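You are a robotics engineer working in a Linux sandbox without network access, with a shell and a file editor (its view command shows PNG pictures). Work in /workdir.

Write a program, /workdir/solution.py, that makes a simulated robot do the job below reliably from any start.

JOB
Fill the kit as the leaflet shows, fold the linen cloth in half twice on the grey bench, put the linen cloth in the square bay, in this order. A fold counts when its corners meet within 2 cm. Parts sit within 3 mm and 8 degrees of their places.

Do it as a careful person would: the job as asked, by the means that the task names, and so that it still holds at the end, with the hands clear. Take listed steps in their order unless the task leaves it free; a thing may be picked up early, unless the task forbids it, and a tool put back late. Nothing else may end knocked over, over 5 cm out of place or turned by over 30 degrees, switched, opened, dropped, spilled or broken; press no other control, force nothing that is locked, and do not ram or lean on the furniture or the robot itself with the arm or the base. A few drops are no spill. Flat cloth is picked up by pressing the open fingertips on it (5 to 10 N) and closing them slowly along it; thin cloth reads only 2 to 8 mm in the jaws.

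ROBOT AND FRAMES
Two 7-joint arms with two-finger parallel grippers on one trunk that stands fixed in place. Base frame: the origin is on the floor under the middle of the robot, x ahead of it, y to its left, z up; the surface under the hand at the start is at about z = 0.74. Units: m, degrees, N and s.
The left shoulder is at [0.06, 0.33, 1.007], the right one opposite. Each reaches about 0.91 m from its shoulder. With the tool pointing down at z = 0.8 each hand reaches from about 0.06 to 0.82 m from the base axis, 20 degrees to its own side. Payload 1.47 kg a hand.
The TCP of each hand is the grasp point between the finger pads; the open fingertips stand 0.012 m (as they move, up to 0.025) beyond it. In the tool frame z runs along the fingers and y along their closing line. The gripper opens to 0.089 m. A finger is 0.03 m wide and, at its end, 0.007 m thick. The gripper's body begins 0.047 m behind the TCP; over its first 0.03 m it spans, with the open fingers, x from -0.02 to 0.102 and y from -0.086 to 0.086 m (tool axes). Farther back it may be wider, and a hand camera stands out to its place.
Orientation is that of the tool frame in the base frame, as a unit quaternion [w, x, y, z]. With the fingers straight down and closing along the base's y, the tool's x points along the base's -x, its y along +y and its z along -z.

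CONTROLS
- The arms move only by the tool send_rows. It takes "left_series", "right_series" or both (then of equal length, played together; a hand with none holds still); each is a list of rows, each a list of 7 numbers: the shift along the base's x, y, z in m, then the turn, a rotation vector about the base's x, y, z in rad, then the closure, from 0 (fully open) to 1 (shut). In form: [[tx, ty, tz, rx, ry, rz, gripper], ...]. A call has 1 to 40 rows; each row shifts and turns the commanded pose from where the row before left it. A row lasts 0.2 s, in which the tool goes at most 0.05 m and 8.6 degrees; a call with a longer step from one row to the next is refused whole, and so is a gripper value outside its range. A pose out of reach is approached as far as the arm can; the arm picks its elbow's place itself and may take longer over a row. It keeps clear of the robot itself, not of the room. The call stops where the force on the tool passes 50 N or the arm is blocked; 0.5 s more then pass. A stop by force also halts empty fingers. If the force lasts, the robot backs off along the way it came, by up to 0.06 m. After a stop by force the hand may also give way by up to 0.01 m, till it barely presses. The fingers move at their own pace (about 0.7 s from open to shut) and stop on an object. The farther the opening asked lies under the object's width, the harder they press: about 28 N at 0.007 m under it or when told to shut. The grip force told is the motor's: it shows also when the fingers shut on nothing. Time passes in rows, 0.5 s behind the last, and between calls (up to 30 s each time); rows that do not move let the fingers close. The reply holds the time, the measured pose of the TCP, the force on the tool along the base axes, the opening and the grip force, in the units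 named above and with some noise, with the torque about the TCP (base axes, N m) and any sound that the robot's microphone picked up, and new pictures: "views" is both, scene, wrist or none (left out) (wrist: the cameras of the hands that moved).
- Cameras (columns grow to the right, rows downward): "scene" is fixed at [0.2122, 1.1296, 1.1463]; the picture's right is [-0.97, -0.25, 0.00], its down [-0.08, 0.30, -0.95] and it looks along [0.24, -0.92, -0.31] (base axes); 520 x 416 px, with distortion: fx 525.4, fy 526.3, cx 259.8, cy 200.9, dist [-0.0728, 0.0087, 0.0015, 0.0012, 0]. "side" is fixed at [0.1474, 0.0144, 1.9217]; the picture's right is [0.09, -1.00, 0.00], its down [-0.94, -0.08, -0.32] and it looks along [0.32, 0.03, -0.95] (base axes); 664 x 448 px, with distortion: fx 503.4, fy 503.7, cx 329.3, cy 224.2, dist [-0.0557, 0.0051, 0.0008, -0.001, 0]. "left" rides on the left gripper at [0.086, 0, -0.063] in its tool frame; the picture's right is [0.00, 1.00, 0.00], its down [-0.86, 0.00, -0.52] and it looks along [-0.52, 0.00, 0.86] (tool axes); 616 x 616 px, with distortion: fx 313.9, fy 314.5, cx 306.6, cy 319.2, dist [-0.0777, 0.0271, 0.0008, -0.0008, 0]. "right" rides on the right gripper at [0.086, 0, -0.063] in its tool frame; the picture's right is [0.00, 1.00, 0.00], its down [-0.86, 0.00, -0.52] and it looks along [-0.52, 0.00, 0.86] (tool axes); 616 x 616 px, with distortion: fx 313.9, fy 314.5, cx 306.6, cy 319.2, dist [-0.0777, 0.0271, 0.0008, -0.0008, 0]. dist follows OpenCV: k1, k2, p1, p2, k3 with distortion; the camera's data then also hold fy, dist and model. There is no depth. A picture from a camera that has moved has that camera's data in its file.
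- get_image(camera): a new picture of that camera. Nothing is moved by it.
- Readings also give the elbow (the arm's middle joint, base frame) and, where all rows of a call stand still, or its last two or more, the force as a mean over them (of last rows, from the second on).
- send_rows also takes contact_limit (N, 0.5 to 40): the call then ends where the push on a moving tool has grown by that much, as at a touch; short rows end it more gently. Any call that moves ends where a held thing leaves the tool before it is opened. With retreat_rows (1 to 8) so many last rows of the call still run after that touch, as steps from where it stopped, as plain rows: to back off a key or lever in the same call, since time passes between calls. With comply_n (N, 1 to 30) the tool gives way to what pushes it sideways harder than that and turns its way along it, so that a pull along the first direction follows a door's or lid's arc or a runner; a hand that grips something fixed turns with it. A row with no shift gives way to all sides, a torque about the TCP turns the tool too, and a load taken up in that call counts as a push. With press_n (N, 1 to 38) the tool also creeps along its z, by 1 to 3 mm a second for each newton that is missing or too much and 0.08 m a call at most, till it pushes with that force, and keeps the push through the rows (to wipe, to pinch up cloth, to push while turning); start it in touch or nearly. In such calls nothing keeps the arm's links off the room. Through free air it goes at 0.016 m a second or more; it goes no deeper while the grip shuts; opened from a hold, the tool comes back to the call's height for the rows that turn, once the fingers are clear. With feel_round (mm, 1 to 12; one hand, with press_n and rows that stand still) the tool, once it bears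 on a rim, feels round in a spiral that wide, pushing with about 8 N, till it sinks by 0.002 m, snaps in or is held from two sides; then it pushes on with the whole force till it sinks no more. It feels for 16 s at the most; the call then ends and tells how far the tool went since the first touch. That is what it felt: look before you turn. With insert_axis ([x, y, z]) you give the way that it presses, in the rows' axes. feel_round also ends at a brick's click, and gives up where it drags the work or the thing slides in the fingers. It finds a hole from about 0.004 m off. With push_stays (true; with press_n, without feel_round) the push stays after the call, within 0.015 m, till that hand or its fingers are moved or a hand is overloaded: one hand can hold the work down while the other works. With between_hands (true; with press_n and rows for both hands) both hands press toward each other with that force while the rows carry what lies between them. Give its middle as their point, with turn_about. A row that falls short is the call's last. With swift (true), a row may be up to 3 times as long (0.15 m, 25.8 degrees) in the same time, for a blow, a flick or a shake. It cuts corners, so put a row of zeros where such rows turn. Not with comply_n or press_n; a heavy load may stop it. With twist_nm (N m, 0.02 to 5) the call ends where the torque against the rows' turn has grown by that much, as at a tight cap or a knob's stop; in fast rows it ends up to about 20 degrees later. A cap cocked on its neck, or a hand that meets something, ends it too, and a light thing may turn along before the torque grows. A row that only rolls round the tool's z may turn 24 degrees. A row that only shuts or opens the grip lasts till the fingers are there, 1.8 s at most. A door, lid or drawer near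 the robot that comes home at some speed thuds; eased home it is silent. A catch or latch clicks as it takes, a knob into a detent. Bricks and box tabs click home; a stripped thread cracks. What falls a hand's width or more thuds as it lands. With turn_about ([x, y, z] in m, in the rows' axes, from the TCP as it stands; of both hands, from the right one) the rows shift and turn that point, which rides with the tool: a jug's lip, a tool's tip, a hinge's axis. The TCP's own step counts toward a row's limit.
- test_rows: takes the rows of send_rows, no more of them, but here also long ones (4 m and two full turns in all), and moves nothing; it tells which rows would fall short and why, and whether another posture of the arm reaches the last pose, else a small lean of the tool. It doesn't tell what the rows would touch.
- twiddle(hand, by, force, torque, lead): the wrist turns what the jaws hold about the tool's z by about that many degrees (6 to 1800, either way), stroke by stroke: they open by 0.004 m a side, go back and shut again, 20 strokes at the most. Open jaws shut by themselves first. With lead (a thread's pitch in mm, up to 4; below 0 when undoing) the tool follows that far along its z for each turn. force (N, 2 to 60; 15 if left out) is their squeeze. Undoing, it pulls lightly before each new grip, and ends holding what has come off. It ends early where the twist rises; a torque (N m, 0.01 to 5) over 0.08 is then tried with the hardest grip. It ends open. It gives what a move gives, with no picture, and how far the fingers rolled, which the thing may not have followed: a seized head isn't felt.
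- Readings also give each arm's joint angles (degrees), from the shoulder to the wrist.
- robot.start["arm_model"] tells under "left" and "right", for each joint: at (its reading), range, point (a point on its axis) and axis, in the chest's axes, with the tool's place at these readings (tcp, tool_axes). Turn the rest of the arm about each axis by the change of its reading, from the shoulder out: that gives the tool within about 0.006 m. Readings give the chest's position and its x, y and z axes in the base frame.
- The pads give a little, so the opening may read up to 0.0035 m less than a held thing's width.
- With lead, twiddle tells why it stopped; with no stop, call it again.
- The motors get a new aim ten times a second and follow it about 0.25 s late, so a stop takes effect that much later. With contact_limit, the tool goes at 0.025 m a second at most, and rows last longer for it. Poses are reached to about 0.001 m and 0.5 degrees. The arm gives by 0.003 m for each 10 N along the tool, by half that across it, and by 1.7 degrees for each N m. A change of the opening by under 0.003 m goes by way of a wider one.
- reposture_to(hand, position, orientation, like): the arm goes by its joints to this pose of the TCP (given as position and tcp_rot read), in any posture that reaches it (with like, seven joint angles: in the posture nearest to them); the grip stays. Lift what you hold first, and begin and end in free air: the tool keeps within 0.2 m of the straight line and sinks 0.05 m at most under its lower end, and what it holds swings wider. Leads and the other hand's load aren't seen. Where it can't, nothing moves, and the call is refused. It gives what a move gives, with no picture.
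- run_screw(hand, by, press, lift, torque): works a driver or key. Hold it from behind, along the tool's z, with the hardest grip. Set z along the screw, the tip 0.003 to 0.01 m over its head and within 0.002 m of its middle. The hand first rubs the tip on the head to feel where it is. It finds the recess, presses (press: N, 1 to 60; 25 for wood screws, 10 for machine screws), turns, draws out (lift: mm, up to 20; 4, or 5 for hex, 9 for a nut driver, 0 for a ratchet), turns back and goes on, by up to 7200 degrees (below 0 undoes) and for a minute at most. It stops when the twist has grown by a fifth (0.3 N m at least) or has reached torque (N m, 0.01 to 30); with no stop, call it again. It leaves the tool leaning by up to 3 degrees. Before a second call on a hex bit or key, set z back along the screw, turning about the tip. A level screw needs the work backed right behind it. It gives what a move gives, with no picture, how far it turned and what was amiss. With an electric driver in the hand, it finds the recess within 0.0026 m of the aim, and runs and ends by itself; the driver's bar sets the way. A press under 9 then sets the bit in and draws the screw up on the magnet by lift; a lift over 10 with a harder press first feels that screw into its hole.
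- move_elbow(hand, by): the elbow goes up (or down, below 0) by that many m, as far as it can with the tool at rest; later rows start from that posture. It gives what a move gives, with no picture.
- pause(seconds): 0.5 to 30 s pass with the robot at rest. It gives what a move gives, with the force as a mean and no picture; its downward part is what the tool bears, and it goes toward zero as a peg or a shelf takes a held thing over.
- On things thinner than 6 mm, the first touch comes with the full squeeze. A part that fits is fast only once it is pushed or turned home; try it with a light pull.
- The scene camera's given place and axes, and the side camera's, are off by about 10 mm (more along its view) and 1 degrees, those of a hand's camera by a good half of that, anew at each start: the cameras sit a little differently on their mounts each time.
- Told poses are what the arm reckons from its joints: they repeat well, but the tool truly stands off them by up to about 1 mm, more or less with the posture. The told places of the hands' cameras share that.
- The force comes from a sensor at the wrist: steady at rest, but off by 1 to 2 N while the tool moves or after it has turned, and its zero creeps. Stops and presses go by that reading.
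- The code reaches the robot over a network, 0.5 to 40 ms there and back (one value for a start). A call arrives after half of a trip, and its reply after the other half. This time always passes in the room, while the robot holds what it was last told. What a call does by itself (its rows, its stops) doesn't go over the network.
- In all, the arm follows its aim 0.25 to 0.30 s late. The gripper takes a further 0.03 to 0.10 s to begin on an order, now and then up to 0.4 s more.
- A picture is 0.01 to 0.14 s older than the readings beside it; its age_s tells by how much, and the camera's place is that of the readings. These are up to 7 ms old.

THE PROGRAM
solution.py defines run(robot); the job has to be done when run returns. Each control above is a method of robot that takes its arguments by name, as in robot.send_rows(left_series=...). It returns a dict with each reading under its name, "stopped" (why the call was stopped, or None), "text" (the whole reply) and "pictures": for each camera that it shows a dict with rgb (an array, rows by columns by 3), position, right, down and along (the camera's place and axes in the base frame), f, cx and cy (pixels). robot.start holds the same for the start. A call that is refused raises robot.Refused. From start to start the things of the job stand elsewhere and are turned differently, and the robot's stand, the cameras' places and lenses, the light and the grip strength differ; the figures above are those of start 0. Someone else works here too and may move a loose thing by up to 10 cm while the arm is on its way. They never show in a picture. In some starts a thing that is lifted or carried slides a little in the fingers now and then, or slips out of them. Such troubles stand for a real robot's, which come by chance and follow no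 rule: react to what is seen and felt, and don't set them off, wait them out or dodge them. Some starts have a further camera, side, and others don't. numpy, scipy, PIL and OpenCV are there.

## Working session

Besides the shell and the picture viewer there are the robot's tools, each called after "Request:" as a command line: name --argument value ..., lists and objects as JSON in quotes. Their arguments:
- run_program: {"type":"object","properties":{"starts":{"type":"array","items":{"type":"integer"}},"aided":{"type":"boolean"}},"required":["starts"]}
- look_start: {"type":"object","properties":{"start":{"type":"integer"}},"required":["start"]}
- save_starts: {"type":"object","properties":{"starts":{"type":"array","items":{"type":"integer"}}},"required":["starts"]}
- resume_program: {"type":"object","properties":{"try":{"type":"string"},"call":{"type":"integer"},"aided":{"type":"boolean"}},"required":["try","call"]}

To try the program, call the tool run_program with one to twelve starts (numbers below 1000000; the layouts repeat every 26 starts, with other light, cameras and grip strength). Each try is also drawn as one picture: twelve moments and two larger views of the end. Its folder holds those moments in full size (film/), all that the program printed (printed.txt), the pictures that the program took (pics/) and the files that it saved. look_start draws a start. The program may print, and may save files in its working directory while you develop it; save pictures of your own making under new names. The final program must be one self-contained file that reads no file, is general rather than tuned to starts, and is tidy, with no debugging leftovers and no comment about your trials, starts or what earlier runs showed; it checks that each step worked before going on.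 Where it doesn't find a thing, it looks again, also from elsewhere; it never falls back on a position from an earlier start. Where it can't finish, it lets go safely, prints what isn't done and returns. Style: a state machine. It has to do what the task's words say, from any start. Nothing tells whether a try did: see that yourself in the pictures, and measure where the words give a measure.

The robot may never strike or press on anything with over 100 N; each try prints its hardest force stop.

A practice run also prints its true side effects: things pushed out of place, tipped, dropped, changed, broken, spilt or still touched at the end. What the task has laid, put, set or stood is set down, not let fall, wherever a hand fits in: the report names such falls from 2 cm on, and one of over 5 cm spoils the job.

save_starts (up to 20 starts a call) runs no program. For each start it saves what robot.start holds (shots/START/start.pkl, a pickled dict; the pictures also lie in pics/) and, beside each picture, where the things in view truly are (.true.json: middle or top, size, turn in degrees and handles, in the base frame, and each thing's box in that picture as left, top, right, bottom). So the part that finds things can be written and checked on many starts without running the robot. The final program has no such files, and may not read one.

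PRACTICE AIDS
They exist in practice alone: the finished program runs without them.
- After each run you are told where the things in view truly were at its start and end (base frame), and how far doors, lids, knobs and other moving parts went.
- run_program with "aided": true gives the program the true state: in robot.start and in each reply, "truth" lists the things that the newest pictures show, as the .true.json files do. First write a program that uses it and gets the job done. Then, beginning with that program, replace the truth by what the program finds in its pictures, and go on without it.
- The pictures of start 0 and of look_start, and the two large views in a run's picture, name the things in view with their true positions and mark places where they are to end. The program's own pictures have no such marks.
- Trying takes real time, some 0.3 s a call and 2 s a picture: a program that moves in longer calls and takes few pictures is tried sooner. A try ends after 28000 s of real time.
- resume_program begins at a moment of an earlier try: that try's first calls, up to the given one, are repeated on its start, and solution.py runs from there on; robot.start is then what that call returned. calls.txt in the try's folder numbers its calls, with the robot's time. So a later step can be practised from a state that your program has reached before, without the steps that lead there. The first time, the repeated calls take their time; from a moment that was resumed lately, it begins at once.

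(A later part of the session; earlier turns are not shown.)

```bash
cd /workdir && cat src/i_folder.py src/z_job.py
```

```text
# --------------------------------------------------------------------------
# Handling the cloth
# --------------------------------------------------------------------------

PINCH_OPENING = 0.035
HOLD_OPENING = 0.001
PINCH_DEPTH = 0.014
HOVER = 0.08
TRAIL = 0.035


@dataclass
class Pinch:
    """A hand's hold on the cloth: where it is taken, and the way in which the ridge between the pads should run."""
    hand: Hand
    point: np.ndarray
    ridge: float
    slack: float = 45.0  # by how much the ridge may run askew
    opening: float = PINCH_OPENING
    force: float = 7.0
    frame: np.ndarray = None

    @property
    def offset(self):
        """The fingertips' lowest place in the tool frame."""
        return vec(-0.015 * np.clip(self.frame[2, 0] / 0.17, -1.0, 1.0), 0.0, TIP_BEYOND_TCP)

    def way(self, point, frame, **options):
        """The tool with the nip over a point and the fingertips' lowest edge at its height."""
        z = point[2] - TIP_BEYOND_TCP * frame[2, 2] + 0.015 * abs(frame[2, 0])
        return Way(vec((point - frame @ self.offset)[:2], z), frame, **options)

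    @property
    def nip(self):
        return self.hand.position + self.hand.frame @ self.offset


def lay_path(length):
    """Distances short of the end, and heights, by which cloth that hangs this long is drawn out flat."""
    path = ((length + TRAIL, length + TRAIL), (length + 0.015, length + 0.005), (length / 2 + 0.02, length / 2 + 0.015),
            (0.045, 0.04), (0.02, 0.012), (0.0, 0.005))


class Folder:
    """The steps by which the hands open, fold and carry the cloth."""

    def __init__(self, rig, scene):
        self.rig, self.scene, self.kit = rig, scene, scene.kit
        self.obstacles, self.last_seen = scene.obstacles(), self.kit.at(0.05, -0.39, BENCH_Z)

    def has_room(self, ways, opening=HOLD_OPENING):
        """Whether each hand reaches its waypoint and is clear there of things and of the other hand."""
        for hand, way in ways.items():
            if not hand.can_take(way.position, way.frame, 0.008):
                return False
        for hand, way in ways.items():
            others = [gripper_points(other.position, other.frame, opening) for other in ways.values() if other is not way]
            gap, height = self.scene.gaps(way.position, way.frame, opening, np.vstack([self.obstacles, *others]))
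            if gap < 0.02 or height < -0.003:
                return False
        return True

    def stances(self, pinch):
        """The ways to stand at a pinch, each with what speaks against it."""
        options = []
        for flip, askew, lean in itertools.product((0, 180), range(-60, 61, 15), (0, 15, 30, 40, -15)):
            stance = replace(pinch, frame=tool_frame(pinch.ridge + flip + askew, lean))
            ways = [stance.way(stance.point + lift * UP, stance.frame) for lift in (0.0, HOVER)]
            if abs(askew) <= pinch.slack and all(self.has_room({pinch.hand: way}, pinch.opening) for way in ways):
                tight = ramp(min(pinch.hand.reach_margin(way.position, way.frame) for way in ways), 0.04, 0.0)
                options.append(((askew / 30.0) ** 2 + (lean / 30.0) ** 2 + tight, flip, stance))
        return sorted(options, key=lambda option: option[0])

    def places(self, depth, width):
        """Middles and yaws at which cloth of this size lies well on the bench, the best first."""
        options = []
        for x, y, yaw in itertools.product(np.arange(-0.07, 0.2, 0.015), np.arange(-0.5, -0.28, 0.015), (0, 12, 24, 36)):
            half = abs(turn(UP, yaw)) @ vec(depth, width, 0.0) / 2
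            spare = vec(x - half[0] - BENCH_FRONT, BOARD_Y[0] - y - half[1], y - half[1] - BENCH_END - 0.04)
            if spare.min() > 0.02:
                options.append((ramp(spare, 0.05, 0.0).sum() + yaw / 60.0 + 3.0 * (x - y), self.kit.at(x, y, BENCH_Z), yaw))
        return [option[1:] for option in sorted(options, key=lambda option: option[0])]

    def carriage(self, pinch, flip, points, ridge):
        """Waypoints that take a pinch along the points with the least lean that does, or None."""
        hand = pinch.hand
        for lean in (0, 15, 30, 42, -15):
            frame = tool_frame(ridge + flip, lean)
            ways = [pinch.way(point, frame, step=0.015) for point in points]
            start = pinch.way(pinch.point, pinch.frame)
            rolled = hand.roll(ways[0].position, frame) - hand.roll(start.position, start.frame)
            if abs(rolled) < 170.0 and all(hand.can_take(way.position, frame, 0.012) for way in ways):
                return ways
        return None

    def plan_lay(self, pinches, span, length, inset, sides):
        """Stances for two pinches, and the waypoints by which they lay the cloth out, this far apart.

        Seen from the left hand toward the right one, the cloth comes to lie on the left (1) or right (-1) side."""
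        pairs = sorted(itertools.product(*map(self.stances, pinches)), key=lambda pair: pair[0][0] + pair[1][0])
        places, tried = self.places(length + inset, CLOTH_SIDE), set()
        for (_, left_flip, left), (_, right_flip, right) in pairs[:600]:
            standing = {stance.hand: stance.way(stance.point, stance.frame) for stance in (left, right)}
            if (left_flip, right_flip) in tried or not self.has_room(standing, left.opening):
                continue
            tried.add((left_flip, right_flip))
            for (middle, yaw), side in itertools.product(places, sides):
                back, across = side * heading(yaw), heading(yaw - 90.0)
                path = middle + (inset - length) / 2 * back + lay_path(length) @ np.array([back, UP])
                lefts = self.carriage(left, left_flip, path - span / 2 * across, yaw - 90.0)
                rights = lefts and self.carriage(right, right_flip, path + span / 2 * across, yaw - 90.0)
                if rights and all(self.has_room({left.hand: a, right.hand: b}) for a, b in zip(lefts, rights)):
                    return (left, right), (lefts, rights)
        return None

    def approach(self, pinch):
        """Bring the open fingers over a pinch."""
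        hand = pinch.hand
        hand.move(Way(hand.position + max(0.0, 0.9 - hand.position[2]) * UP, closure=closure_for(pinch.opening)))
        above = hand.within_reach(pinch.way(vec(pinch.point[:2], 0.9), pinch.frame), 0.008)
        hand.move(above, pinch.way(pinch.point + HOVER * UP, pinch.frame))

    def take(self, pinch):
        """Press the open fingertips on the cloth and close them slowly along it."""
        hand = pinch.hand
        short = TIP_BEYOND_TCP - tip_beyond(pinch.opening)
        hand.move(pinch.way(pinch.point + 0.005 * UP + short * pinch.frame[:, 2], pinch.frame, step=0.015))
        hand.move(Way(rows=4), Way(closure=closure_for(HOLD_OPENING), rows=int(pinch.opening / 0.0035)),
                  press_n=pinch.force, insert_axis=[0.0, 0.0, -1.0])

    def release(self, hands):
        plans = [[Way(closure=closure_for(PINCH_OPENING), rows=3), Way(rows=2), Way(hand.position + HOVER * UP, step=0.02)]
                 for hand in hands]
        self.rig.together(*plans) if len(hands) == 2 else hands[0].move(*plans[0])

    def lift_and_lay(self, pinches, plans):
        for pinch in pinches[::-1]:
            self.approach(pinch)
        for pinch in pinches[::-1]:
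            self.take(pinch)
        self.rig.together(*([pinch.way(pinch.nip + HOVER * UP, pinch.frame, step=0.015), ways[0], Way(rows=4)]
                            for pinch, ways in zip(pinches, plans)))
        self.hanging(pinches)
        self.rig.together(*(ways[1:] for ways in plans))
        self.release([pinch.hand for pinch in pinches])

    def hanging(self, pinches):
        pass

    def withdraw_left(self):
        hand = self.rig.left
        hand.move(Way(hand.position + 0.04 * UP + 0.04 * heading(bearing(hand.shoulder - hand.position))))
        hand.travel(Way(vec(0.36, 0.2, LOOK_Z), tool_frame(-200.0)))

    def look(self, distance=0.30):
        hand, views = self.rig.right, []
        yaws = (-110.0, -180.0, -250.0)
        hand.move(Way(hand.position + max(0.0, 0.88 - hand.position[2]) * UP, closure=0.0))
        for yaw in yaws if hand.roll(hand.position, hand.frame) > 0 else yaws[::-1]:
            way = hand.within_reach(viewpoint(self.last_seen, distance, yaw, 15.0, 12.0))
            hand.move(way) if views else hand.travel(way)
            views.append(hand.look())
        cloth = Cloth(views, self.kit)
        self.last_seen = cloth.map.middle
        return cloth

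    def corner_pinches(self, first, second, edges):
        """Pinches for the left and the right hand at two corners, whose given edges join them."""
        pinches = []
        for hand, corner, edge, sign in zip((self.rig.left, self.rig.right), (first, second), edges, (1, -1)):
            along, across = corner.edges[edge], corner.edges[1 - edge]
            point = corner.tip + 0.017 * along + PINCH_DEPTH * across
            pinches.append(Pinch(hand, vec(point[:2], self.kit.surface(point)), bearing(sign * along)))
        return pinches, np.sign(np.cross(first.edges[edges[0]], first.inward)[2])


# --------------------------------------------------------------------------
# The job
# --------------------------------------------------------------------------

OVERLOOKS = ((0.42, 0.2, -200.0), (0.40, 0.05, -230.0), (0.45, 0.3, -160.0))
CALIBRATION_LOOKS = ((0.15, -110.0), (0.02, -190.0), (0.16, -200.0), (0.09, -290.0))
LOOK_Z = 1.06


class State(Enum):
    FIND_KIT = auto()
    NEXT_PART = auto()
    SEARCH_PARTS = auto()
    INSPECT_PART = auto()
    PICK_PART = auto()
    PUT_PART = auto()
    RECOVER_PART = auto()
    CHECK_KIT = auto()
    GIVE_UP = auto()
    END = auto()


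AFTER_TROUBLE = {
    State.FIND_KIT: State.FIND_KIT,
    State.SEARCH_PARTS: State.RECOVER_PART,
    State.INSPECT_PART: State.RECOVER_PART,
    State.PICK_PART: State.RECOVER_PART,
    State.PUT_PART: State.RECOVER_PART,
    State.RECOVER_PART: State.RECOVER_PART,
    State.CHECK_KIT: State.RECOVER_PART,
    State.GIVE_UP: State.END,
}
MOST_VISITS = 8


class Job:
    """The state machine: each state is the method of its name and returns the next state."""

    def __init__(self, robot):
        self.rig = Rig(robot)
        self.kit = self.filler = self.part = None
        self.visits, self.state = Counter(), State.FIND_KIT

    def run(self):
        while self.state is not State.END:
            self.visits[self.state, self.part] += 1
            try:
                if self.visit > MOST_VISITS and self.state is not State.NEXT_PART:
                    self.state = State.GIVE_UP
                self.state = getattr(self, self.state.name.lower())()
            except Trouble as trouble:
                print(f"{self.state.name}: {trouble}")
                self.state = AFTER_TROUBLE[self.state]

    @property
    def visit(self):
        return self.visits[self.state, self.part]

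    def find_kit(self):
        hand = self.rig.left
        x, y, yaw = OVERLOOKS[(self.visit - 1) % len(OVERLOOKS)]
        self.rig.right.travel(Way(vec(0.42, -0.3, LOOK_Z), tool_frame(-180.0)))
        hand.travel(Way(vec(x, y, LOOK_Z), tool_frame(yaw, 10.0)))
        views = [hand.look()]
        score, kit, _ = match_pockets(views[0], LEAFLET, (x, y), 0.3)
        if score < 0.55:
            raise Trouble("the kit does not show")
        for y, yaw in CALIBRATION_LOOKS:
            hand.move(viewpoint(kit.at(0.0, y, RIM_Z), 0.25, yaw, 25.0))
            views.append(hand.look())
        self.kit, hand.mount_error = calibrate(views, kit.at(0.0, 0.09, 0.0))
        hand.colour_cast = colour_cast(views, self.kit)
        self.rig.right.travel(Way(self.kit.at(-0.03, -0.42, LOOK_Z), tool_frame(-180.0)))
        self.filler = Filler(hand, Scene(self.rig, self.kit))
        return State.NEXT_PART

    def next_part(self):
        placements = self.filler.scene.placements
        self.part = next((part for part in LEAFLET if part not in self.filler.seated), None)
        if self.part is None:
            return State.CHECK_KIT
        placement = placements.get(self.part)
        if placement is None or (len(placements) < len(LEAFLET) and self.visits[State.SEARCH_PARTS, self.part] < 3):
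            return State.SEARCH_PARTS
        plain = placement.tilt < 1.0 and placement.score > SURE_SCORE and not self.visits[State.PICK_PART, self.part]
        return State.PICK_PART if plain else State.INSPECT_PART

    def search_parts(self):
        self.filler.survey()
        return State.NEXT_PART

    def inspect_part(self):
        self.filler.inspect(self.part)
        return State.NEXT_PART if self.part in self.filler.seated else State.PICK_PART

    def pick_part(self):
        self.filler.pick(self.part)
        return State.PUT_PART

    def put_part(self):
        self.filler.put()
        return State.NEXT_PART

    def recover_part(self):
        filler = self.filler
        filler.rise()
        if filler.grip and not filler.holds():
            filler.grip, filler.lost_at = None, filler.hand.position
        if not filler.grip:
            return State.NEXT_PART
        if self.visits[State.PUT_PART, self.part] % 2 == 0:
            filler.target = filler.parking(self.part)
        return State.PUT_PART

    def check_kit(self):
        return State.END if self.filler.check_kit() else State.NEXT_PART

    def give_up(self):
        print("Not done")
        return State.END


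def run(robot):
    Job(robot).run()
```

```bash
cd /workdir && cat src/d_kit.py | head -130; cat src/f_plan.py
```

```text
# --------------------------------------------------------------------------
# The kit, its parts and the bench around it
# --------------------------------------------------------------------------
# Places are in the kit's frame: origin under its middle, x away from the robot.

BENCH_Z = 0.740
BOARD_Z = 0.752
FLOOR_Z = 0.757
SEAT_Z = 0.760
RAIL_Z = 0.760
RIM_Z = 0.772
BENCH_FRONT = -0.167
BENCH_END = -0.652
LEAFLET_X = (0.186, 0.339)
LEAFLET_Y = (-0.112, 0.308)
LEAFLET_TOP = 1.017
BOARD_X = (-0.147, 0.383)
BOARD_Y = (-0.197, 0.393)
KIT_X, KIT_Y = (-0.118, 0.118), (-0.178, 0.178)
BAY_X, BAY_Y = (-0.087, 0.087), (-0.170, 0.004)
BAY_MIDDLE = (0.0, -0.083)
RAIL_X = (-0.065, 0.065)
WOOD = (215, 185, 135)
WOOD_HUE = (0.24, -0.48)
OWN, PALE, EITHER = range(3)


@dataclass(frozen=True)
class Shape:
    """A turned part, in mm from its foot."""
    bands: tuple  # lower height and radius, upper height and radius, finish
    discs: tuple  # height, radius and finish of circles that show from above
    spot: float  # height of the middle of its coloured bulk
    holds: tuple  # where to grip: height on the part, and how far behind the fingertips; the best first
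    pocket_mm: float

    @property
    def height(self):
        return self.bands[-1][2] / 1000.0

    @property
    def radius(self):
        return max(band[3] for band in self.bands) / 1000.0


JAR = Shape(((0, 16, 19, 16, PALE), (19, 17, 29, 17, OWN)), ((29, 17, OWN),), 25, ((24, 7), (26, 5)), 17.5)
MOULD = Shape(((0, 22, 22, 22, OWN),), ((22, 22, OWN), (22, 15, OWN)), 18, ((20, 3.5),), 22.5)
BEAKER = Shape(((0, 16.5, 40, 17.3, OWN),), ((40, 17.3, OWN), (40, 14.3, OWN)), 26, ((30, 11), (32, 7), (26, 5)), 17.5)
TINT = Shape(((0, 11.3, 40, 11.3, EITHER), (45, 8, 55, 8, PALE), (55, 5, 70, 2.8, OWN)), (), 32, ((31, 11), (34, 6)), 12)
GLOSS = Shape(((0, 12, 43, 12, OWN), (43, 8.8, 78, 8.8, PALE)), ((78, 8.8, PALE),), 24, ((34, 11), (37, 6)), 12.5)
RESIN = Shape(((0, 13.8, 52, 13.8, OWN), (57, 10, 70, 10, OWN), (70, 6.5, 94, 2, OWN)), (), 36, ((41, 11), (45, 6)), 14.5)


@dataclass(frozen=True)
class Part:
    name: str
    shape: Shape
    hue: object  # two colour axes as in tones(), or "black" or "white"
    row: int
    column: int
    mark: tuple  # colour of its pocket's floor

    @property
    def pocket(self):
        return 0.081 - 0.054 * self.row, 0.1445 - 0.054 * self.column

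    @property
    def pocket_radius(self):
        return self.shape.pocket_mm / 1000.0

    @property
    def sunk(self):
        """The part as much as shows of it in its pocket."""
        lowest = (1000.0 * (RIM_Z - SEAT_Z), *self.shape.bands[0][1:])
        return replace(self, shape=replace(self.shape, bands=(lowest, *self.shape.bands[1:])))


LEAFLET = (
    Part("yellow tint bottle", TINT, (0.44, -2.6), 0, 2, (170, 130, 30)),
    Part("small resin bottle", RESIN, "black", 0, 1, (45, 38, 38)),
    Part("red tint bottle", TINT, (2.35, -0.26), 0, 0, (145, 35, 32)),
    Part("blue gel jar", JAR, (-0.62, 0.40), 1, 2, (85, 125, 165)),
    Part("gloss bottle", GLOSS, (-0.8, -0.28), 1, 1, (45, 105, 95)),
    Part("purple gel jar", JAR, (0.60, 0.92), 1, 0, (120, 75, 145)),
    Part("green gel jar", JAR, (-0.39, -0.95), 2, 2, (100, 130, 65)),
    Part("beige gel jar", JAR, (0.24, -0.48), 2, 1, (160, 130, 90)),
    Part("pink gel jar", JAR, (0.77, 0.21), 2, 0, (180, 95, 110)),
    Part("ring mould", MOULD, "white", 3, 2, (160, 150, 140)),
    Part("mixing beaker", BEAKER, (1.45, -1.85), 3, 0, (160, 85, 35)),
)


@dataclass
class Kit:
    """Where the kit stands."""
    middle: np.ndarray
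    yaw: float

    def to_base(self, points):
        return np.asarray(points, float) @ turn(UP, self.yaw).T + vec(self.middle, 0.0)

    def from_base(self, points):
        return (np.asarray(points, float) - vec(self.middle, 0.0)) @ turn(UP, self.yaw)

    def at(self, x, y, z):
        return self.to_base(vec(x, y, z))

    def may_hold_parts(self, points, on_kit):
        """Whether the points lie over the bench, and off the leaflet's stand and, if asked, the kit."""
        x, y, _ = np.moveaxis(self.from_base(points), -1, 0)
        under_leaflet = (x > LEAFLET_X[0]) & (y > LEAFLET_Y[0]) & (y < LEAFLET_Y[1])
        return (x > BENCH_FRONT - 0.007) & ~under_leaflet & (on_kit | (self.surface(points) <= BOARD_Z))

    def surface(self, points, margin=0.0):
        """Height of what is under the points, with each step moved outward by margin."""
        x, y, _ = np.moveaxis(self.from_base(points), -1, 0)

        def within(xs, ys, grown):
            return (x > xs[0] - grown) & (x < xs[1] + grown) & (y > ys[0] - grown) & (y < ys[1] + grown)

        return np.select([within(BAY_X, BAY_Y, -margin), within(KIT_X, KIT_Y, margin),
                          within(RAIL_X, KIT_Y, margin + 0.008), within(BOARD_X, BOARD_Y, margin)],
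                         [FLOOR_Z, RIM_Z, RAIL_Z, BOARD_Z], BENCH_Z)


def level_grid(xs, ys, z):
    """Points of a level, laid out like an image with x along its rows' index."""
    x, y = np.meshgrid(xs, ys, indexing="ij")
    return np.stack([x, y, np.full_like(x, z)], -1)

# --------------------------------------------------------------------------
# Planning grips and routes
# --------------------------------------------------------------------------

APPROACH = 0.07
BERTH = 0.012
RELEASE_GAP = 0.008
PEDESTAL_RADIUS = 0.075


@dataclass
class Grip:
    """How a part sits in the fingers: its middle and its axis in the tool frame."""
    part: Part
    middle: np.ndarray
    axis: np.ndarray

    @classmethod
    def of(cls, placement, position, frame):
        return cls(placement.part, (placement.middle - position) @ frame, placement.axis @ frame)

    def held(self, position, frame):
        return Placement(self.part, position + frame @ self.middle, frame @ self.axis)

    def tool_pose(self, placement, closing):
        """The pose of the tool that holds a placement, with the fingers closing along a direction."""
        def basis(side, axis):
            side = unit(side - (side @ axis) * axis)
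            return np.column_stack([np.cross(side, axis), side, axis])

        frame = basis(closing, placement.axis) @ basis(vec(0, 1, 0), self.axis).T
        return placement.middle - frame @ self.middle, frame


def grip_seen(grip, view):
    """The grip as the hand's camera shows it; the part may have slid or tipped in the fingers."""
    position, frame = view.tool_position, view.tool_frame
    expected = grip.held(position, frame)
    slides = np.array([(x, 0, z) for x in np.arange(-9, 10, 1.5) for z in np.arange(-6, 16, 1.5)]) / 1000.0
    axes = np.array([turn(frame[:, 1], angle) @ expected.axis for angle in range(-30, 31, 6)])
    middles, axes = np.broadcast_arrays((expected.middle + slides @ frame.T)[:, None], axes)
    scores = pose_scores(grip.part, middles, axes, [view], 3.0)
    best = np.unravel_index(scores.argmax(), scores.shape)
    fits = [refine(guess, [view], frame.T[[0, 2]], frame[:, 1])
            for guess in (expected, Placement(grip.part, middles[best], axes[best]))]
    fit = fits[1] if fits[1].score > fits[0].score + 0.03 else fits[0]
    return Grip.of(fit, position, frame), fit.score


def possible_grips(part):
    """Grips with what speaks against each, the best first."""
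    shape, grips = part.shape, []
    for (rank, (height, depth)), cant, aside in itertools.product(
            enumerate(shape.holds), (0, 15, -15, 30, -30, 45, -45, 58, -58), (0.0, 0.008, -0.008)):
        if cant or not aside:
            axis = vec(np.sin(np.radians(cant)), 0.0, -np.cos(np.radians(cant)))
            point = vec(aside, 0.0, tip_beyond(2 * shape.radius) - depth / 1000.0)
            middle = point + (shape.height / 2 - height / 1000.0) * axis
            grips.append((abs(cant) / 15.0 + 0.4 * rank + 60.0 * abs(aside), Grip(part, middle, axis)))
    return sorted(grips, key=lambda grip: grip[0])


class Scene:
    """What stands on the bench, as far as it is known, and how to get past it."""

    def __init__(self, rig, kit):
        self.kit, self.placements = kit, {}
        sheet = [kit.at(np.interp(z, (BOARD_Z, LEAFLET_TOP), LEAFLET_X) + back, y, z)
                 for y in np.linspace(*LEAFLET_Y, 22) for z in np.linspace(BOARD_Z, LEAFLET_TOP, 18)
                 for back in (-0.005, 0.015)]
        pedestals = [vec(hand.shoulder[:2], z) + PEDESTAL_RADIUS * circle(16)
                     for hand in (rig.left, rig.right) for z in np.arange(0.75, 1.08, 0.025)]
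        wall = [kit.at(x, BENCH_END - 0.005, z) for x in np.arange(-0.3, 0.5, 0.025) for z in np.arange(0.75, 1.4, 0.025)]
        self.fixtures = np.vstack([sheet, *pedestals, wall])

    def obstacles(self, without=None):
        return np.vstack([self.fixtures, *(p.skin() for p in self.placements.values() if p.part != without)])

    def gaps(self, position, frame, opening, obstacles):
        """The gripper's distance from the obstacles' points, and from the ground."""
        boxes = gripper_boxes(opening)
        local = (obstacles - position) @ frame
        local = local[np.all(abs(local - (0.02, 0.0, -0.1)) < (0.12, 0.13, 0.17), 1)][:, None]
        outside = norm(np.maximum(np.maximum(boxes[:, 0] - local, local - boxes[:, 1]), 0.0))
        points = gripper_points(position, frame, opening)
        return outside.min(initial=0.03), np.min(points[:, 2] - self.kit.surface(points, 0.002))

    def best_approach(self, hand, grip, placement, openings, shunned=()):
        """Cost, tool pose and opening of the best way to stand with a grip at a placement."""
        level = unit(np.cross(UP, placement.axis)) if placement.tilt > 5.0 else heading(0.0)
        obstacles, best = self.obstacles(without=placement.part), (np.inf, None, None, None)
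        for spin in range(0, 360, 180 if placement.tilt > 70.0 else 15):
            position, frame = grip.tool_pose(placement, turn(placement.axis, spin) @ level)
            reach = min(hand.reach_margin(position + lift * UP, frame) for lift in (0.0, APPROACH))
            roll, lean = abs(hand.roll(position, frame)), angle_between(frame[:, 2], -UP)
            if reach < 0.003 or roll > 150.0 or lean > 62.0:
                continue
            effort = (roll / 150.0) ** 4 + 0.3 * roll / 150.0 + 2.0 * ramp(reach, 0.04, 0.0) + lean / 60.0
            effort += sum(3.0 for other in shunned if norm(to_rotvec(frame @ other.T)) < 0.6)
            for narrower, opening in enumerate(openings):
                if effort < best[0]:
                    gaps = np.array([self.gaps(position + lift * UP, frame, opening, obstacles)
                                     for lift in (0.0, 0.015, 0.03)]).min(0)
                    cost = effort + 0.6 * narrower + 4.0 * ramp(gaps[0], 0.012, 0.0) ** 2
                    if gaps[0] > 0.001 and gaps[1] > 0.001 and cost < best[0]:
                        best = cost, position, frame, opening
        return best

    def plan_move(self, hand, source, targets, shunned):
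        """The grip, the tool's pose and opening at the source, and the target of the best move.

        Targets come with what speaks against each."""
        width, best = 2 * source.part.shape.radius, (np.inf,)
        for drawback, grip in possible_grips(source.part):
            if drawback > best[0] - 0.5:
                break
            cost, *pick = self.best_approach(hand, grip, source, (width + 0.018, width + 0.009), shunned)
            for objection, target in targets:
                if drawback + cost + objection < best[0]:
                    total = drawback + cost + objection + self.best_approach(hand, grip, target, [width + RELEASE_GAP])[0]
                    best = min(best, (total, grip, *pick, target), key=lambda plan: plan[0])
        if best[0] == np.inf:
            raise Trouble(f"no way to grip the {source.part.name}")
        return best[1:]

    def is_free(self, hand, position, frame, opening, obstacles, grip=None):
        """Whether a pose is in reach, and the hand with what it holds well clear of everything."""
        if hand.reach_margin(position, frame) < 0.0 or min(self.gaps(position, frame, opening, obstacles)) < BERTH:
            return False
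        if grip is None:
            return True
        points = grip.held(position, frame).skin()[::3]
        near = obstacles[norm(obstacles - position) < 0.12]
        return min(np.min(points[:, 2] - self.kit.surface(points, 0.01)),
                   norm(near[:, None] - points).min(initial=1.0)) > BERTH

    def route(self, hand, goal, grip=None):
        """Waypoints that lead up, across and down to the goal, as low as is safe."""
        obstacles = self.obstacles(without=grip and grip.part)
        halfway = (hand.position + goal.position) / 2
        detour = halfway + 0.12 * heading(bearing(halfway - hand.shoulder))
        for lift, vias in itertools.product(np.arange(0.0, 0.2, 0.015), ([], [detour])):
            z = max(hand.position[2], goal.position[2]) + lift
            ways = [Way(vec(hand.position[:2], z)), Way(), *(Way(vec(via[:2], z), step=0.03) for via in vias),
                    Way(vec(goal.position[:2], z), goal.frame, goal.closure, step=0.03), Way()]
            legs = hand.legs(ways)
            if all(self.is_free(hand, position, frame, hand.opening if grip else FULL_OPENING * (1.0 - row[6]),
                                obstacles, grip) for row, position, frame in hand.rows(legs)[legs[0][2]:]):
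                return [*ways, goal]
        raise Trouble("no free route")

    def viewpoints(self, hand, target, distance, count, without=None):
        """Free poses from which the camera sees a place along well different lines."""
        obstacles, others, options = self.obstacles(), self.obstacles(without), []
        ends = self.placements[without].axis * (1, 1, 0) if without and without.shape is BEAKER else np.zeros(3)
        for yaw, slant, farther in itertools.product(range(0, 360, 20), (31, 18, 44), (0.0, 0.035, 0.07)):
            way = viewpoint(target, distance + farther, yaw, slant)
            if hand.can_take(way.position, way.frame, 0.02) and self.is_free(hand, way.position, way.frame, FULL_OPENING, obstacles):
                sight = unit(way.position + way.frame @ CAMERA_PLACE - target)
                ahead = others[(others - target) @ sight > 0.01] - target
                hidden = ramp(norm(np.cross(ahead, sight)).min(initial=1.0), 0.03, 0.0)
                cost = abs(slant - 31) / 26 + farther / 0.07 + (hand.roll(way.position, way.frame) / 130) ** 2 + 2 * hidden
                options.append((cost - 5.0 * abs(sight @ ends), sight, way))
        if not options:
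            raise Trouble("no free place to look from")
        chosen = []
        for _ in range(count):
            chosen.append(min(options, key=lambda option: option[0] + sum(
                5.0 * ramp(angle_between(option[1], other[1]), 45.0, 0.0) for other in chosen)))
        ways = sorted((way for _, _, way in chosen), key=lambda way: hand.roll(way.position, way.frame))
        return ways if hand.roll(hand.position, hand.frame) < np.mean([hand.roll(w.position, w.frame) for w in ways]) else ways[::-1]
```

```bash
cd /workdir && cat src/g_filler.py; for f in dev/devlib.py dev/arm.py dev/cl1.py dev/g0.py dev/g2.py dev/g3.py dev/f1.py dev/f2.py dev/k2.py; do echo "#### $f"; cat $f; done; cat rs mk.sh cshow
```

```text
# --------------------------------------------------------------------------
# Filling the kit
# --------------------------------------------------------------------------

SEARCH_AREAS = ((0.02, 0.33), (0.07, 0.42), (-0.04, 0.36), (0.0, 0.1), (0.02, 0.25), (0.0, -0.05))


def standing(part, foot):
    return Placement(part, foot + UP * part.shape.height / 2, UP)


class Filler:
    """The steps by which one hand brings a part into its pocket."""

    def __init__(self, hand, scene):
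        self.hand, self.scene, self.kit = hand, scene, scene.kit
        self.grip, self.target, self.shunned = None, None, []
        self.seated, self.lost_at = set(), None
        self.areas = itertools.cycle(SEARCH_AREAS)

    def seat(self, part):
        return standing(part, self.kit.at(*part.pocket, SEAT_Z))

    def parking(self, part):
        """A free place in the bay, where a part can stand to be gripped anew."""
        others = self.scene.obstacles(without=part)
        feet = [self.kit.at(*(vec(BAY_MIDDLE) + shift), FLOOR_Z) for shift in itertools.product((0, -0.04, 0.04), repeat=2)]
        return standing(part, max(feet, key=lambda foot: min(0.07, norm(others - foot).min())))

    def lose(self, part, place):
        self.scene.placements.pop(part, None)
        self.lost_at = place

    def go(self, goal):
        self.hand.move(*self.scene.route(self.hand, goal, self.grip))

    def look_from(self, ways):
        views = []
        for way in ways:
            way.closure = 0.0
            self.go(way)
            views.append(self.hand.look())
        return views

    def survey(self):
        """Look over an area from three sides and note where the missing parts are."""
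        around = self.kit.at(*next(self.areas), BOARD_Z) if self.lost_at is None else vec(self.lost_at[:2], BOARD_Z)
        self.lost_at, known = None, self.scene.placements
        views = self.look_from(self.scene.viewpoints(self.hand, around, 0.33, 3))
        for least in (SURE_SCORE, SEEN_SCORE):
            for part in LEAFLET:
                placement = None if part in known else find_part(part, views, self.kit, around, 0.24, known.values())
                if placement and placement.score > least:
                    known[part] = placement

    def check_seat(self, part, views):
        """Measure a part that should sit in its pocket, and note whether it does."""
        seat = self.seat(part)
        freedom = (np.eye(3), np.eye(3)) if len(views) > 1 else (np.eye(3)[:2], [])
        seen = right_way_round(refine(replace(seat, part=part.sunk), views, *freedom), views)
        self.seated.discard(part)
        if seen.score > STILL_THERE_SCORE and norm(seen.middle - seat.middle) < 0.004 and seen.tilt < 7.0:
            self.seated.add(part)
            self.scene.placements[part] = seat
        return part in self.seated

    def inspect(self, part):
        """Measure a part from close by; it is forgotten if it is no longer there."""
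        known = self.scene.placements
        views = self.look_from(self.scene.viewpoints(self.hand, known[part].middle, 0.17, 2, part))
        place = known.pop(part).middle
        if not self.check_seat(part, views):
            placement = find_part(part, views, self.kit, place, 0.05, known.values())
            if placement is None:
                self.lose(part, place)
                raise Trouble(f"the {part.name} is not where it was")
            known[part] = placement

    def check_neighbours(self, view, part):
        """Raise if a loose part that is in plain view no longer shows at its place."""
        for other in list(self.scene.placements.values()):
            rest = [p for p in self.scene.placements.values() if p is not other]
            sight = unit(view.place - other.middle)
            covered = any((p.middle - other.middle) @ sight > 0 and
                          norm(np.cross(p.skin() - other.middle, sight)).min() < 0.02 for p in rest)
            in_view = outline(other.part.shape, other.middle, other.axis, view)[2].mean() > 0.85
            if other.part != part and in_view and not covered and other.part not in self.seated:
                if refine(other, [view], np.eye(3)[:2], [], (6, 4, 3)).score < 0.7 * STILL_THERE_SCORE:
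                    self.lose(other.part, other.middle)
                    raise Trouble(f"the {other.part.name} has moved")

    def pick(self, part):
        hand, source, width = self.hand, self.scene.placements[part], 2 * part.shape.radius
        targets = [(0.0, self.seat(part))]
        if norm(source.middle - self.parking(part).middle) > 0.03 or source.tilt > 8.0:
            targets.append((4.0, self.parking(part)))
        grip, position, frame, opening, self.target = self.scene.plan_move(hand, source, targets, self.shunned)
        self.go(Way(position + APPROACH * UP, frame, closure_for(opening + 0.02)))
        view = hand.look()
        seen = refine(source, [view], np.eye(3)[:2], [], (6, 4, 3, 2))
        if seen.score < STILL_THERE_SCORE or norm(seen.middle - source.middle) > 0.004:
            self.shunned.append(frame)
            raise Trouble(f"the {part.name} has moved")
        self.check_neighbours(view, part)
        self.shunned.append(frame)
        position = position + seen.middle - source.middle
        hand.move(Way(position + APPROACH * UP, closure=closure_for(opening), rows=2))
        if hand.move(Way(position, step=0.01), contact_limit=6.0):
            raise Trouble(f"the fingers met something beside the {part.name}")
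        hand.move(Way(closure=closure_for(width - 0.003), rows=3), Way(closure=1.0))
        if not width - 0.006 < hand.opening < width + 0.003:
            hand.move(Way(closure=closure_for(opening), rows=3))
            raise Trouble(f"the fingers missed the {part.name}")
        self.grip, self.shunned = grip, []
        del self.scene.placements[part]
        hand.move(Way(position + 0.01 * UP, rows=2), Way(position + 0.04 * UP, rows=2))
        self.check_hold()

    def holds(self):
        return self.grip is not None and self.hand.opening > 0.5 * self.grip.part.shape.radius

    def check_hold(self):
        if not self.holds():
            raise Trouble(f"the {self.grip.part.name} slipped out")

    def hover(self):
        """Carry the held part over its target and measure both; gives the pose in which it sits there."""
        hand, part = self.hand, self.grip.part
        opening = [2 * part.shape.radius + RELEASE_GAP]
        for _ in range(4):
            _, position, frame, _ = self.scene.best_approach(hand, self.grip, self.target, opening)
            if position is None:
                raise Trouble(f"the {part.name} sits too badly in the fingers")
            self.go(Way(position + (APPROACH - 0.005) * UP, frame))
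            self.check_hold()
            view, believed = hand.look(), self.grip
            self.grip = grip_seen(believed, view)
            if norm(self.grip.middle - believed.middle) < 0.003 and angle_between(self.grip.axis, believed.axis) < 4.0:
                break
        hidden = [self.grip.held(view.tool_position, view.tool_frame), *self.scene.placements.values()]
        shift = pocket_shift(view, [p for p in LEAFLET if p not in self.seated], self.kit, [p.skin() for p in hidden])
        position, frame = self.grip.tool_pose(self.target, frame[:, 1])
        return position + shift, frame

    def put(self):
        """Set the held part down at its target; on a pocket's rim it feels round for the way in."""
        def is_down():
            return hand.position[2] < position[2] + 0.005

        hand, part = self.hand, self.grip.part
        into_pocket = np.allclose(self.target.middle, self.seat(part).middle)
        position, frame = self.hover()
        hand.move(Way(vec(position[:2], hand.position[2]), frame), Way(position + 0.02 * UP, step=0.015), Way())
        touched = hand.move(Way(position - 0.01 * UP, step=0.0025), contact_limit=4.0)
        for feeling in ({}, {"feel_round": 4.0}):
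            if into_pocket and not is_down():
                hand.move(Way(rows=6), press_n=8.0, insert_axis=[0.0, 0.0, -1.0], **feeling)
        self.check_hold()
        if not touched or (into_pocket and not is_down()):
            raise Trouble(f"the {part.name} did not come down to its place")
        self.let_go()
        if into_pocket and not self.check_seat(part, [hand.look()]):
            raise Trouble(f"the {part.name} does not show in its pocket")

    def let_go(self):
        hand, part = self.hand, self.grip.part
        hand.move(Way(closure=closure_for(2 * part.shape.radius + RELEASE_GAP)), Way(rows=2))
        self.scene.placements[part], self.grip = self.target, None
        hand.move(Way(hand.position + 0.02 * UP, step=0.01), Way(hand.position + APPROACH * UP, step=0.025),
                  Way(closure=0.2, rows=2))

    def rise(self):
        """Lift the hand straight out of whatever it is in."""
        if self.hand.position[2] < RIM_Z + 0.11:
            self.hand.move(Way(self.hand.position + 0.05 * UP, step=0.015))

    def check_kit(self):
        views = self.look_from(self.scene.viewpoints(self.hand, self.kit.at(0.0, 0.09, RIM_Z), 0.24, 3))
        return all([self.check_seat(part, views) for part in LEAFLET])


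#### dev/devlib.py
# ---- development helpers ----
import pickle, time
np.set_printoptions(precision=4, suppress=True, linewidth=200)
TRUTH = {}
_note = Rig.note
def _note2(self, reply):
    for t in reply.get('truth') or []: TRUTH[t['name']] = t
    o = [l for l in reply['text'].split('\n') if not l.startswith(('left_', 'right_', 'chest', 't:', 'taken')) and 'joints allow' not in l and 'as much as was asked' not in l and 'stops so far' not in l and 'it sank and' not in l]
    if o: print('  !', reply.get('t'), o)
    return _note(self, reply)
Rig.note = _note2
LOG = []
_vinit = View.__init__
def _vinit2(self, picture, hand):
    _vinit(self, picture, hand)
    st = hand.rig.state
    if getattr(hand.rig, 'logging', True):
        pic = {k: v for k, v in picture.items() if k != 'rgb'}
        pic['png'] = cv2.imencode('.png', self.rgb)[1]
        LOG.append(dict(pic=pic, side=hand.side, tag=TAG[0], err=hand.mount_error.copy(), truth={t['name']: t for t in st.get('truth') or []},
                        state={k: v for k, v in st.items() if k not in ('pictures', 'truth', 'text')}))
View.__init__ = _vinit2
TAG = ['']
def dump():
    pickle.dump(LOG, open('log.pkl', 'wb'))
def devrig(robot):
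    rig = Rig(robot); rig.note(robot.start); return rig
def tr(name): return np.array(TRUTH[name]['centre'])
def own(tag=None, rig=None):
    c = TRUTH['linen cloth']
    if tag: print(tag, c['own_corners'], c['lies_open'], c['top_z'])
    return np.array(c['own_corners'])
def joints(h): print('  J', h.side, h.rig.state['t'], h.reading('joint angles'), 'elbow', h.reading('elbow'), 'err', np.round(h.measured()[0] - h.position, 4))
import builtins
_lines=[]
def print(*a,**k):
    import io; b=io.StringIO(); builtins.print(*a,file=b,**k); _lines.append(b.getvalue())
    open('dev.txt','w').write(''.join(_lines))
#### dev/arm.py

ARM_MODEL={'left': {'at': [-29.89, -16.84, -23.67, 116.17, -6.77, 79.41, 128.59], 'range': [[-175.0, 175.0], [-116.0, 118.0], [-175.0, 175.0], [-3.0, 181.0], [-175.0, 175.0], [-95.0, 178.0], [-175.0, 175.0]], 'point': [[0.06, 0.33, 0.0], [0.06, 0.33, 0.0], [-0.0136, 0.2877, 0.2804], [0.0158, 0.3289, 0.2944], [0.2275, 0.6088, 0.307], [0.2275, 0.6088, 0.307], [0.275, 0.6681, 0.21]], 'axis': [[0.0, 0.0, -1.0], [-0.4983, 0.867, 0.0], [0.2512, 0.1444, -0.9571], [-0.7895, 0.6026, -0.1163], [-0.6133, -0.7681, 0.184], [-0.7815, 0.6239, -0.0004], [-0.0002, 0.0004, 1.0]], 'slides': [False, False, False, False, False, False, False], 'tcp': [0.275, 0.6681, 0.0602], 'tool_axes': [[-1.0, 0.0002, -0.0002], [0.0002, 1.0, -0.0004], [0.0002, -0.0004, -1.0]]}, 'right': {'at': [27.88, 4.05, 8.96, 101.31, -0.65, 74.67, -142.99], 'range': [[-175.0, 175.0], [-116.0, 118.0], [-175.0, 175.0], [-3.0, 181.0], [-175.0, 175.0], [-95.0, 178.0], [-175.0, 175.0]], 'point': [[0.06, -0.33, 0.0], [0.06, -0.33, 0.0], [0.0783, -0.3203, 0.2923], [0.1202, -0.2889, 0.2886], [0.401, -0.0785, 0.2729], [0.401, -0.0785, 0.2729], [0.4617, -0.0328, 0.1759]], 'axis': [[0.0, 0.0, 1.0], [-0.4676,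 0.8839, 0.0], [0.0625, 0.0331, 0.9975], [-0.5992, 0.8005, 0.011], [0.7704, 0.5803, -0.2641], [-0.6016, 0.7988, 0.0001], [0.0001, 0.0003, -1.0]], 'slides': [False, False, False, False, False, False, False], 'tcp': [0.4617, -0.0328, 0.0261], 'tool_axes': [[-1.0, 0.0004, -0.0001], [0.0003, 1.0, 0.0003], [0.0001, 0.0003, -1.0]]}}
#### dev/cl1.py

def crig(robot):
    if 'arm_model' not in robot.start: robot.start['arm_model']=ARM_MODEL
    rig=devrig(robot); np.set_printoptions(precision=3); return rig
def tipway(p,frame,closure=None,**k): return Way(vec(p)-TIP_BEYOND_TCP*frame[:,2],frame,closure,**k)
def tip(h): return h.position+TIP_BEYOND_TCP*h.frame[:,2]
def above(p,frame,opening,h,z=BENCH_Z):
    """lowest corner of the fingertip over p"""
    low=0.015*frame[:,0]*(-np.sign(frame[2,0]) if abs(frame[2,0])>0.1 else 0)
    return Way(vec(p[:2],z+h)-low-tip_beyond(opening)*frame[:,2],frame,closure_for(opening))
def squeeze(h,n=7,rows=10):
    h.move(Way(rows=3),Way(closure=1.0,rows=rows),press_n=n,insert_axis=[0,0,-1])
    print('  pinch',h.side,round(h.rig.state['t']),'tip',tip(h),'open',round(h.opening*1000,1),h.force)
def gaps(tag):
    C=own(); c=TRUTH['linen cloth']; print(tag,C.round(3).tolist(),c['lies_open'],c['top_z'],'gaps',[f'{i}{j}:{norm(C[i]-C[j])*1000:.0f}' for i in range(4) for j in range(i+1,4)]); return C
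def toplook(rig,c,d=0.30,tag=''):
    TAG[0]=tag; w=viewpoint(vec(c[:2],BENCH_Z),d,-180,18); w.closure=0; rig.right.move(Way(vec(rig.right.position[:2],max(rig.right.position[2],0.85))),w); return rig.right.look()
#### dev/g0.py
def rcal(rig):
    hand=rig.right; TAG[0]='rcal'
    hand.travel(Way(vec(0.45,0.05,LOOK_Z),tool_frame(-150,15)))
    views=[hand.look()]
    score,kit,_=match_pockets(views[0],LEAFLET,(0.45,0.1),0.3); print('score',score,kit)
    for y,yaw in ((0.09,-50),(0.09,-130),(0.09,-210)):
        hand.move(hand.within_reach(viewpoint(kit.at(0.0,y,RIM_Z),0.25,yaw,25.0))); views.append(hand.look())
    kit,hand.mount_error=calibrate(views,kit.at(0.0,0.09,0.0)); hand.colour_cast=colour_cast(views,kit)
    print('kit',(kit.middle-tr('class kit')[:2])*1000,kit.yaw,hand.mount_error*1000,hand.colour_cast)
    return kit
def short(tag):
    C=own(); c=TRUTH['linen cloth']; print(tag,c['lies_open'],c['top_z'],'z',(C[:,2]*1000-741).round().astype(int).tolist(),' '.join(f'{i}{j}:{norm(C[i]-C[j])*1000:.0f}' for i in range(4) for j in range(i+1,4))); return C
def _hanging(self,pinches):
    t=TAG[0]; TAG[0]='hang'
    for p in pinches: p.hand.look()
    C=short('  hang')
    for p in pinches: i=norm(C-p.nip).argmin(); print('   ',p.hand.side,i,((C[i]-p.nip)@p.hand.frame*1000).round(),p.hand.opening*1000,p.hand.reading('gripper_force'))
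    TAG[0]=t
Folder.hanging=_hanging
_take=Folder.take
def _take2(self,p):
    _take(self,p); print('  take',p.hand.side,round(self.rig.state['t']),((p.nip-p.point)*1000).round(1),round(p.hand.opening*1000,1),p.hand.reading('gripper_force'),p.hand.force[2])
Folder.take=_take2
def flook(F,tag,**k):
    TAG[0]=tag; cl=F.look(**k); C=short(tag)
    f=lambda k:f"{'S' if k.striped else 'p'}{k.score:.2f}/{(k.tip[2]-BENCH_Z)*1000:.0f}/c{norm(C-k.tip).argmin()}:{norm(C-k.tip).min()*1000:.0f}"
    print('   area',round(cl.map.area/CLOTH_SIDE**2,3),[f(k) for k in cl.corners[:5]]); return cl
def setup(robot):
    rig=crig(robot); kit=rcal(rig); F=Folder(rig,Scene(rig,kit)); print('CAL',repr((kit.middle.round(5).tolist(),round(float(kit.yaw),3),rig.right.mount_error.round(5).tolist())))
    return rig,F
def guarded(f):
    def run(robot):
        try: f(robot)
        except Trouble as e: print('TROUBLE',e)
        except Exception:
            import traceback; print(traceback.format_exc()[-900:])
        finally: dump()
    return run
def resumed(robot):
    rig=crig(robot); m,y,e=CAL; rig.right.mount_error=vec(e); F=Folder(rig,Scene(rig,Kit(vec(m),y))); F.last_seen=own().mean(0)*(1,1,0)+BENCH_Z*UP
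    for h in (rig.left,rig.right):
        if h.opening<0.012: h.closure=closure_for(HOLD_OPENING)
    return rig,F
def peek(rig,tag):
    TAG[0]=tag; rig.right.look(); return short(tag)
#### dev/g2.py
@guarded
def run(robot):
    rig,F=setup(robot); cl=flook(F,'start')
    a,b=sorted([k for k in cl.corners if k.striped][:2],key=lambda k:norm(k.tip-rig.left.shoulder))
    P,side=F.corner_pinches(a,b,(0,0)); r=F.plan_lay(P,0.228,0.254,0.014,[side])
    rig.left.travel(Way(vec(0.36, 0.2, LOOK_Z), tool_frame(-200.0)))
    F.lift_and_lay(*r); F.last_seen=own().mean(0); F.withdraw_left(); flook(F,'laid')
#### dev/g3.py
@guarded
def run(robot):
    rig,F=resumed(robot); L,R=rig.left,rig.right; peek(rig,'hang')
    def both(*shifts,**k):
        l,r=L.position.copy(),R.position.copy()
        rig.together([Way(l+vec(s),step=st) for *s,st in shifts],[Way(r+vec(s),step=st) for *s,st in shifts],**k)
    both(*[(-0.10,0,0,0.15),(-0.1,0,0,1),(0,0,0,0.15),(0,0,0,1)]*3,swift=True); peek(rig,'xshake')
    both(*[(0,0,-0.14,0.15),(0,0,-0.14,1),(0,0,0,0.15),(0,0,0,1)]*0,(-0.03,0,0.0,0.02))
    both(*[(0,0,0.10,0.15),(0,0,0.1,1),(0,0,0,0.15),(0,0,0,1)]*3,swift=True); peek(rig,'zshake')
    both((0.05,0,0,0.02)); both((-0.02,0,-0.035,0.01),(-0.06,0,-0.07,0.01)); peek(rig,'touch')
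    both((-0.18,0,0,0.015)); peek(rig,'drag')
    both((0,0,0.08,0.02)); peek(rig,'up')
#### dev/f1.py
def run(robot):
  rig=crig(robot); L,R=rig.left,rig.right
  try:
    C=gaps('start'); toplook(rig,C.mean(0),tag='flat'); C=gaps('flat')
    o=np.argsort(C[:,1]); rm,lm=C[o[:2]].mean(0),C[o[2:]].mean(0); u=unit(rm-lm); yaw=bearing(u)+180
    FL,FR=tool_frame(yaw,30),tool_frame(yaw,0); op=0.04
    pl,pr=lm+0.010*u,rm-0.018*u
    rig.together([Way(vec(L.position[:2],0.9)),above(pl,FL,op,0.08),above(pl,FL,op,0.004)],[Way(),above(pr,FR,op,0.08),above(pr,FR,op,0.004)])
    squeeze(L); squeeze(R); TAG[0]='pinched'; R.look(); L.look(); gaps('pinched')
    l0,r0=tip(L),tip(R); d=np.cross(u,UP); d*=np.sign(d[0])
    def path(P,**k): rig.together([tipway(l0+s*d+z*UP,FL,step=st) for s,z,st in P],[tipway(r0+s*d+z*UP+0.003*u,FR,step=st) for s,z,st in P],**k)
    path([(0,0.16,0.02),(0.04,0.16,0.02)]); TAG[0]='hang'; L.look(); gaps('hang'); print(L.force,R.force)
    path([(0.02,0.135,0.015),(-0.02,0.095,0.015),(-0.07,0.04,0.015),(-0.10,0.012,0.015),(-0.12,0.004,0.015)]); TAG[0]='down'; L.look(); gaps('down')
    rig.together([Way(closure=0.6,rows=3),Way(),Way(L.position+0.08*UP,step=0.02)],[Way(closure=0.6,rows=3),Way(),Way(R.position+0.08*UP,step=0.02)])
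    L.move(Way(vec(0.42,0.1,1.0))); toplook(rig,own().mean(0)-0.05*d,0.25,'fold1'); gaps('fold1')
  finally: dump()
#### dev/f2.py
def diags(C): return [unit((unit(C[(i+1)%4]-C[i])+unit(C[i-1]-C[i]))*(1,1,0)) for i in range(4)]
def near(rig,p,yaw,tag,d=0.14,slant=45):
    TAG[0]=tag; R=rig.right; w=viewpoint(vec(p[:2],BENCH_Z+0.01),d,yaw,slant); w.position[2]=max(w.position[2],0.80); w.closure=0
    R.move(Way(vec(R.position[:2],0.84)),Way(vec(w.position[:2],0.84),w.frame,0.0),w); R.look()
def run(robot):
  rig=crig(robot); L,R=rig.left,rig.right
  try:
    C=gaps('start')
    near(rig,C[3],-180,'c3'); near(rig,C[3],-270,'c3'); near(rig,C[0],-180,'c0')
    for ask in (0.005,0.0035,0.002):
        C=own(); D=diags(C); i=2
        F=tool_frame(bearing(D[i])-90-360); p=C[i]+0.016*D[i]; op=0.035
        R.move(Way(vec(R.position[:2],0.84)),above(p,F,op,0.08),above(p,F,op,0.004))
        R.move(Way(rows=3),Way(closure=closure_for(ask),rows=10),press_n=7,insert_axis=[0,0,-1])
        print('ask',ask,'open',R.opening*1000,R.reading('gripper_force'),tip(R)); t=tip(R)
        R.move(tipway(t+0.08*UP+0.03*D[i],F,step=0.02)); TAG[0]=f'up {ask}'; R.look(); print(R.opening*1000,R.reading('gripper_force'),own()[i]-tip(R))
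        R.move(tipway(t+0.004*UP-0.015*D[i],F,step=0.02),Way(closure=0.6,rows=3),Way(),tipway(t+0.06*UP,F,step=0.02))
        near(rig,own()[i],-200,f'free {ask}'); gaps('free')
  finally: dump()
#### dev/k2.py

def truepl(p):
    t=TRUTH[p.name]; return np.array(t['centre']),t['tilt']
def grip_seen(grip,view):
    c,t=truepl(grip.part); tg=(c-view.tool_position)@view.tool_frame
    print('   inhand true-prior',(tg-grip.middle)*1000,t,'open',round(view.opening*1000,1)); LOG[-1]['grip']=(grip.part.name,grip.middle,grip.axis); return grip
_ps=pocket_shift
def pocket_shift(*a):
    s=_ps(*a); print('   shift',s*1000); return s
_cs=Filler.check_seat
def check_seat(self,part,views):
    r=_cs(self,part,views)
    if len(views)!=2:
        seat=self.seat(part); seen=refine(replace(seat,part=part.sunk),views,*((np.eye(3), np.eye(3)) if len(views) > 1 else (np.eye(3)[:2], [])))
        print('   seat',part.name[:4],r,round(seen.score,2),(seen.middle-seat.middle)*1000,round(seen.tilt),'true',(tr(part.name)-seat.middle)*1000,TRUTH[part.name]['tilt'])
    return r
Filler.check_seat=check_seat
def spy(job):
    for st in State:
        n=st.name.lower()
        if hasattr(job,n):
            def wrapf(f,n):
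                def g():
                    TAG[0]=n+' '+(job.part.name if job.part else '')
                    if n not in('next_part','put_part'): print(round(job.rig.state['t']),TAG[0])
                    r=f()
                    if n in('search_parts',): print('   ',' '.join(f'{k.name[:4]} {p.score:.2f}/{p.tilt:.0f}/{norm(p.middle-tr(k.name))*1000:.0f}' for k,p in job.filler.scene.placements.items() if k.name in TRUTH and k not in job.filler.seated))
                    if n=='inspect_part': p=job.filler.scene.placements[job.part]; print('   ',round(p.score,2),(p.middle-tr(job.part.name))*1000,round(p.tilt),TRUTH[job.part.name]['tilt'])
                    if n=='find_kit': print('   kit',(job.kit.middle-tr('class kit')[:2])*1000,job.kit.yaw,job.rig.left.mount_error*1000)
                    return r
                return g
            setattr(job,n,wrapf(getattr(job,n),n))
def run(robot):
    np.set_printoptions(precision=1)
    job=Job(robot); job.rig.note(robot.start); spy(job)
    try: job.run()
    except Exception:
        import traceback; print(traceback.format_exc())
    finally: dump()
#!/bin/bash
# rs run script : build for a resume
cd /workdir; grep CAL runs/$1/dev.txt | sed 's/CAL /CAL=/' > /tmp/cal.py; ./mk.sh dev/arm.py dev/cl1.py dev/g0.py /tmp/cal.py $2
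#!/bin/bash
cd /workdir; cat src/*.py dev/devlib.py "$@" > solution.py; python3 -m py_compile solution.py && date
#!/bin/bash
# cshow runprefix tags cols : dev.txt and top views
cd /workdir; cat > /tmp/cshow.py <<F
from off import *
ims=[]
for r in sorted(glob.glob('runs/$1*'),key=lambda r:(r[:8],int(r.split('start')[1]))):
    r=r[5:]; print('==',r); print(''.join(l[:${W:-200}].rstrip()+'\n' for l in open(f'runs/{r}/dev.txt') if not l.startswith(('score','kit','CAL'))),end='')
    for t in '$2'.split(','):
        V=views(r,[t])
        if not V: continue
        if len(V)%3: 
            for v in V: ims.append(cv2.resize(v.rgb,(400,400),interpolation=cv2.INTER_AREA))
            continue
        for i in range(0,len(V),3):
            v=V[i+1]; c=np.array(v.truth['linen cloth']['own_corners']); c=(c.max(0)+c.min(0))/2
            im=top(v,c,${H:-0.2},${H:-0.2}/200); cv2.putText(im,r.split('start')[1]+' '+t,(5,20),0,0.6,(255,255,0),2); ims.append(im)
if ims: save('a',ims,${3:-4})
F
./py /tmp/cshow.py
```

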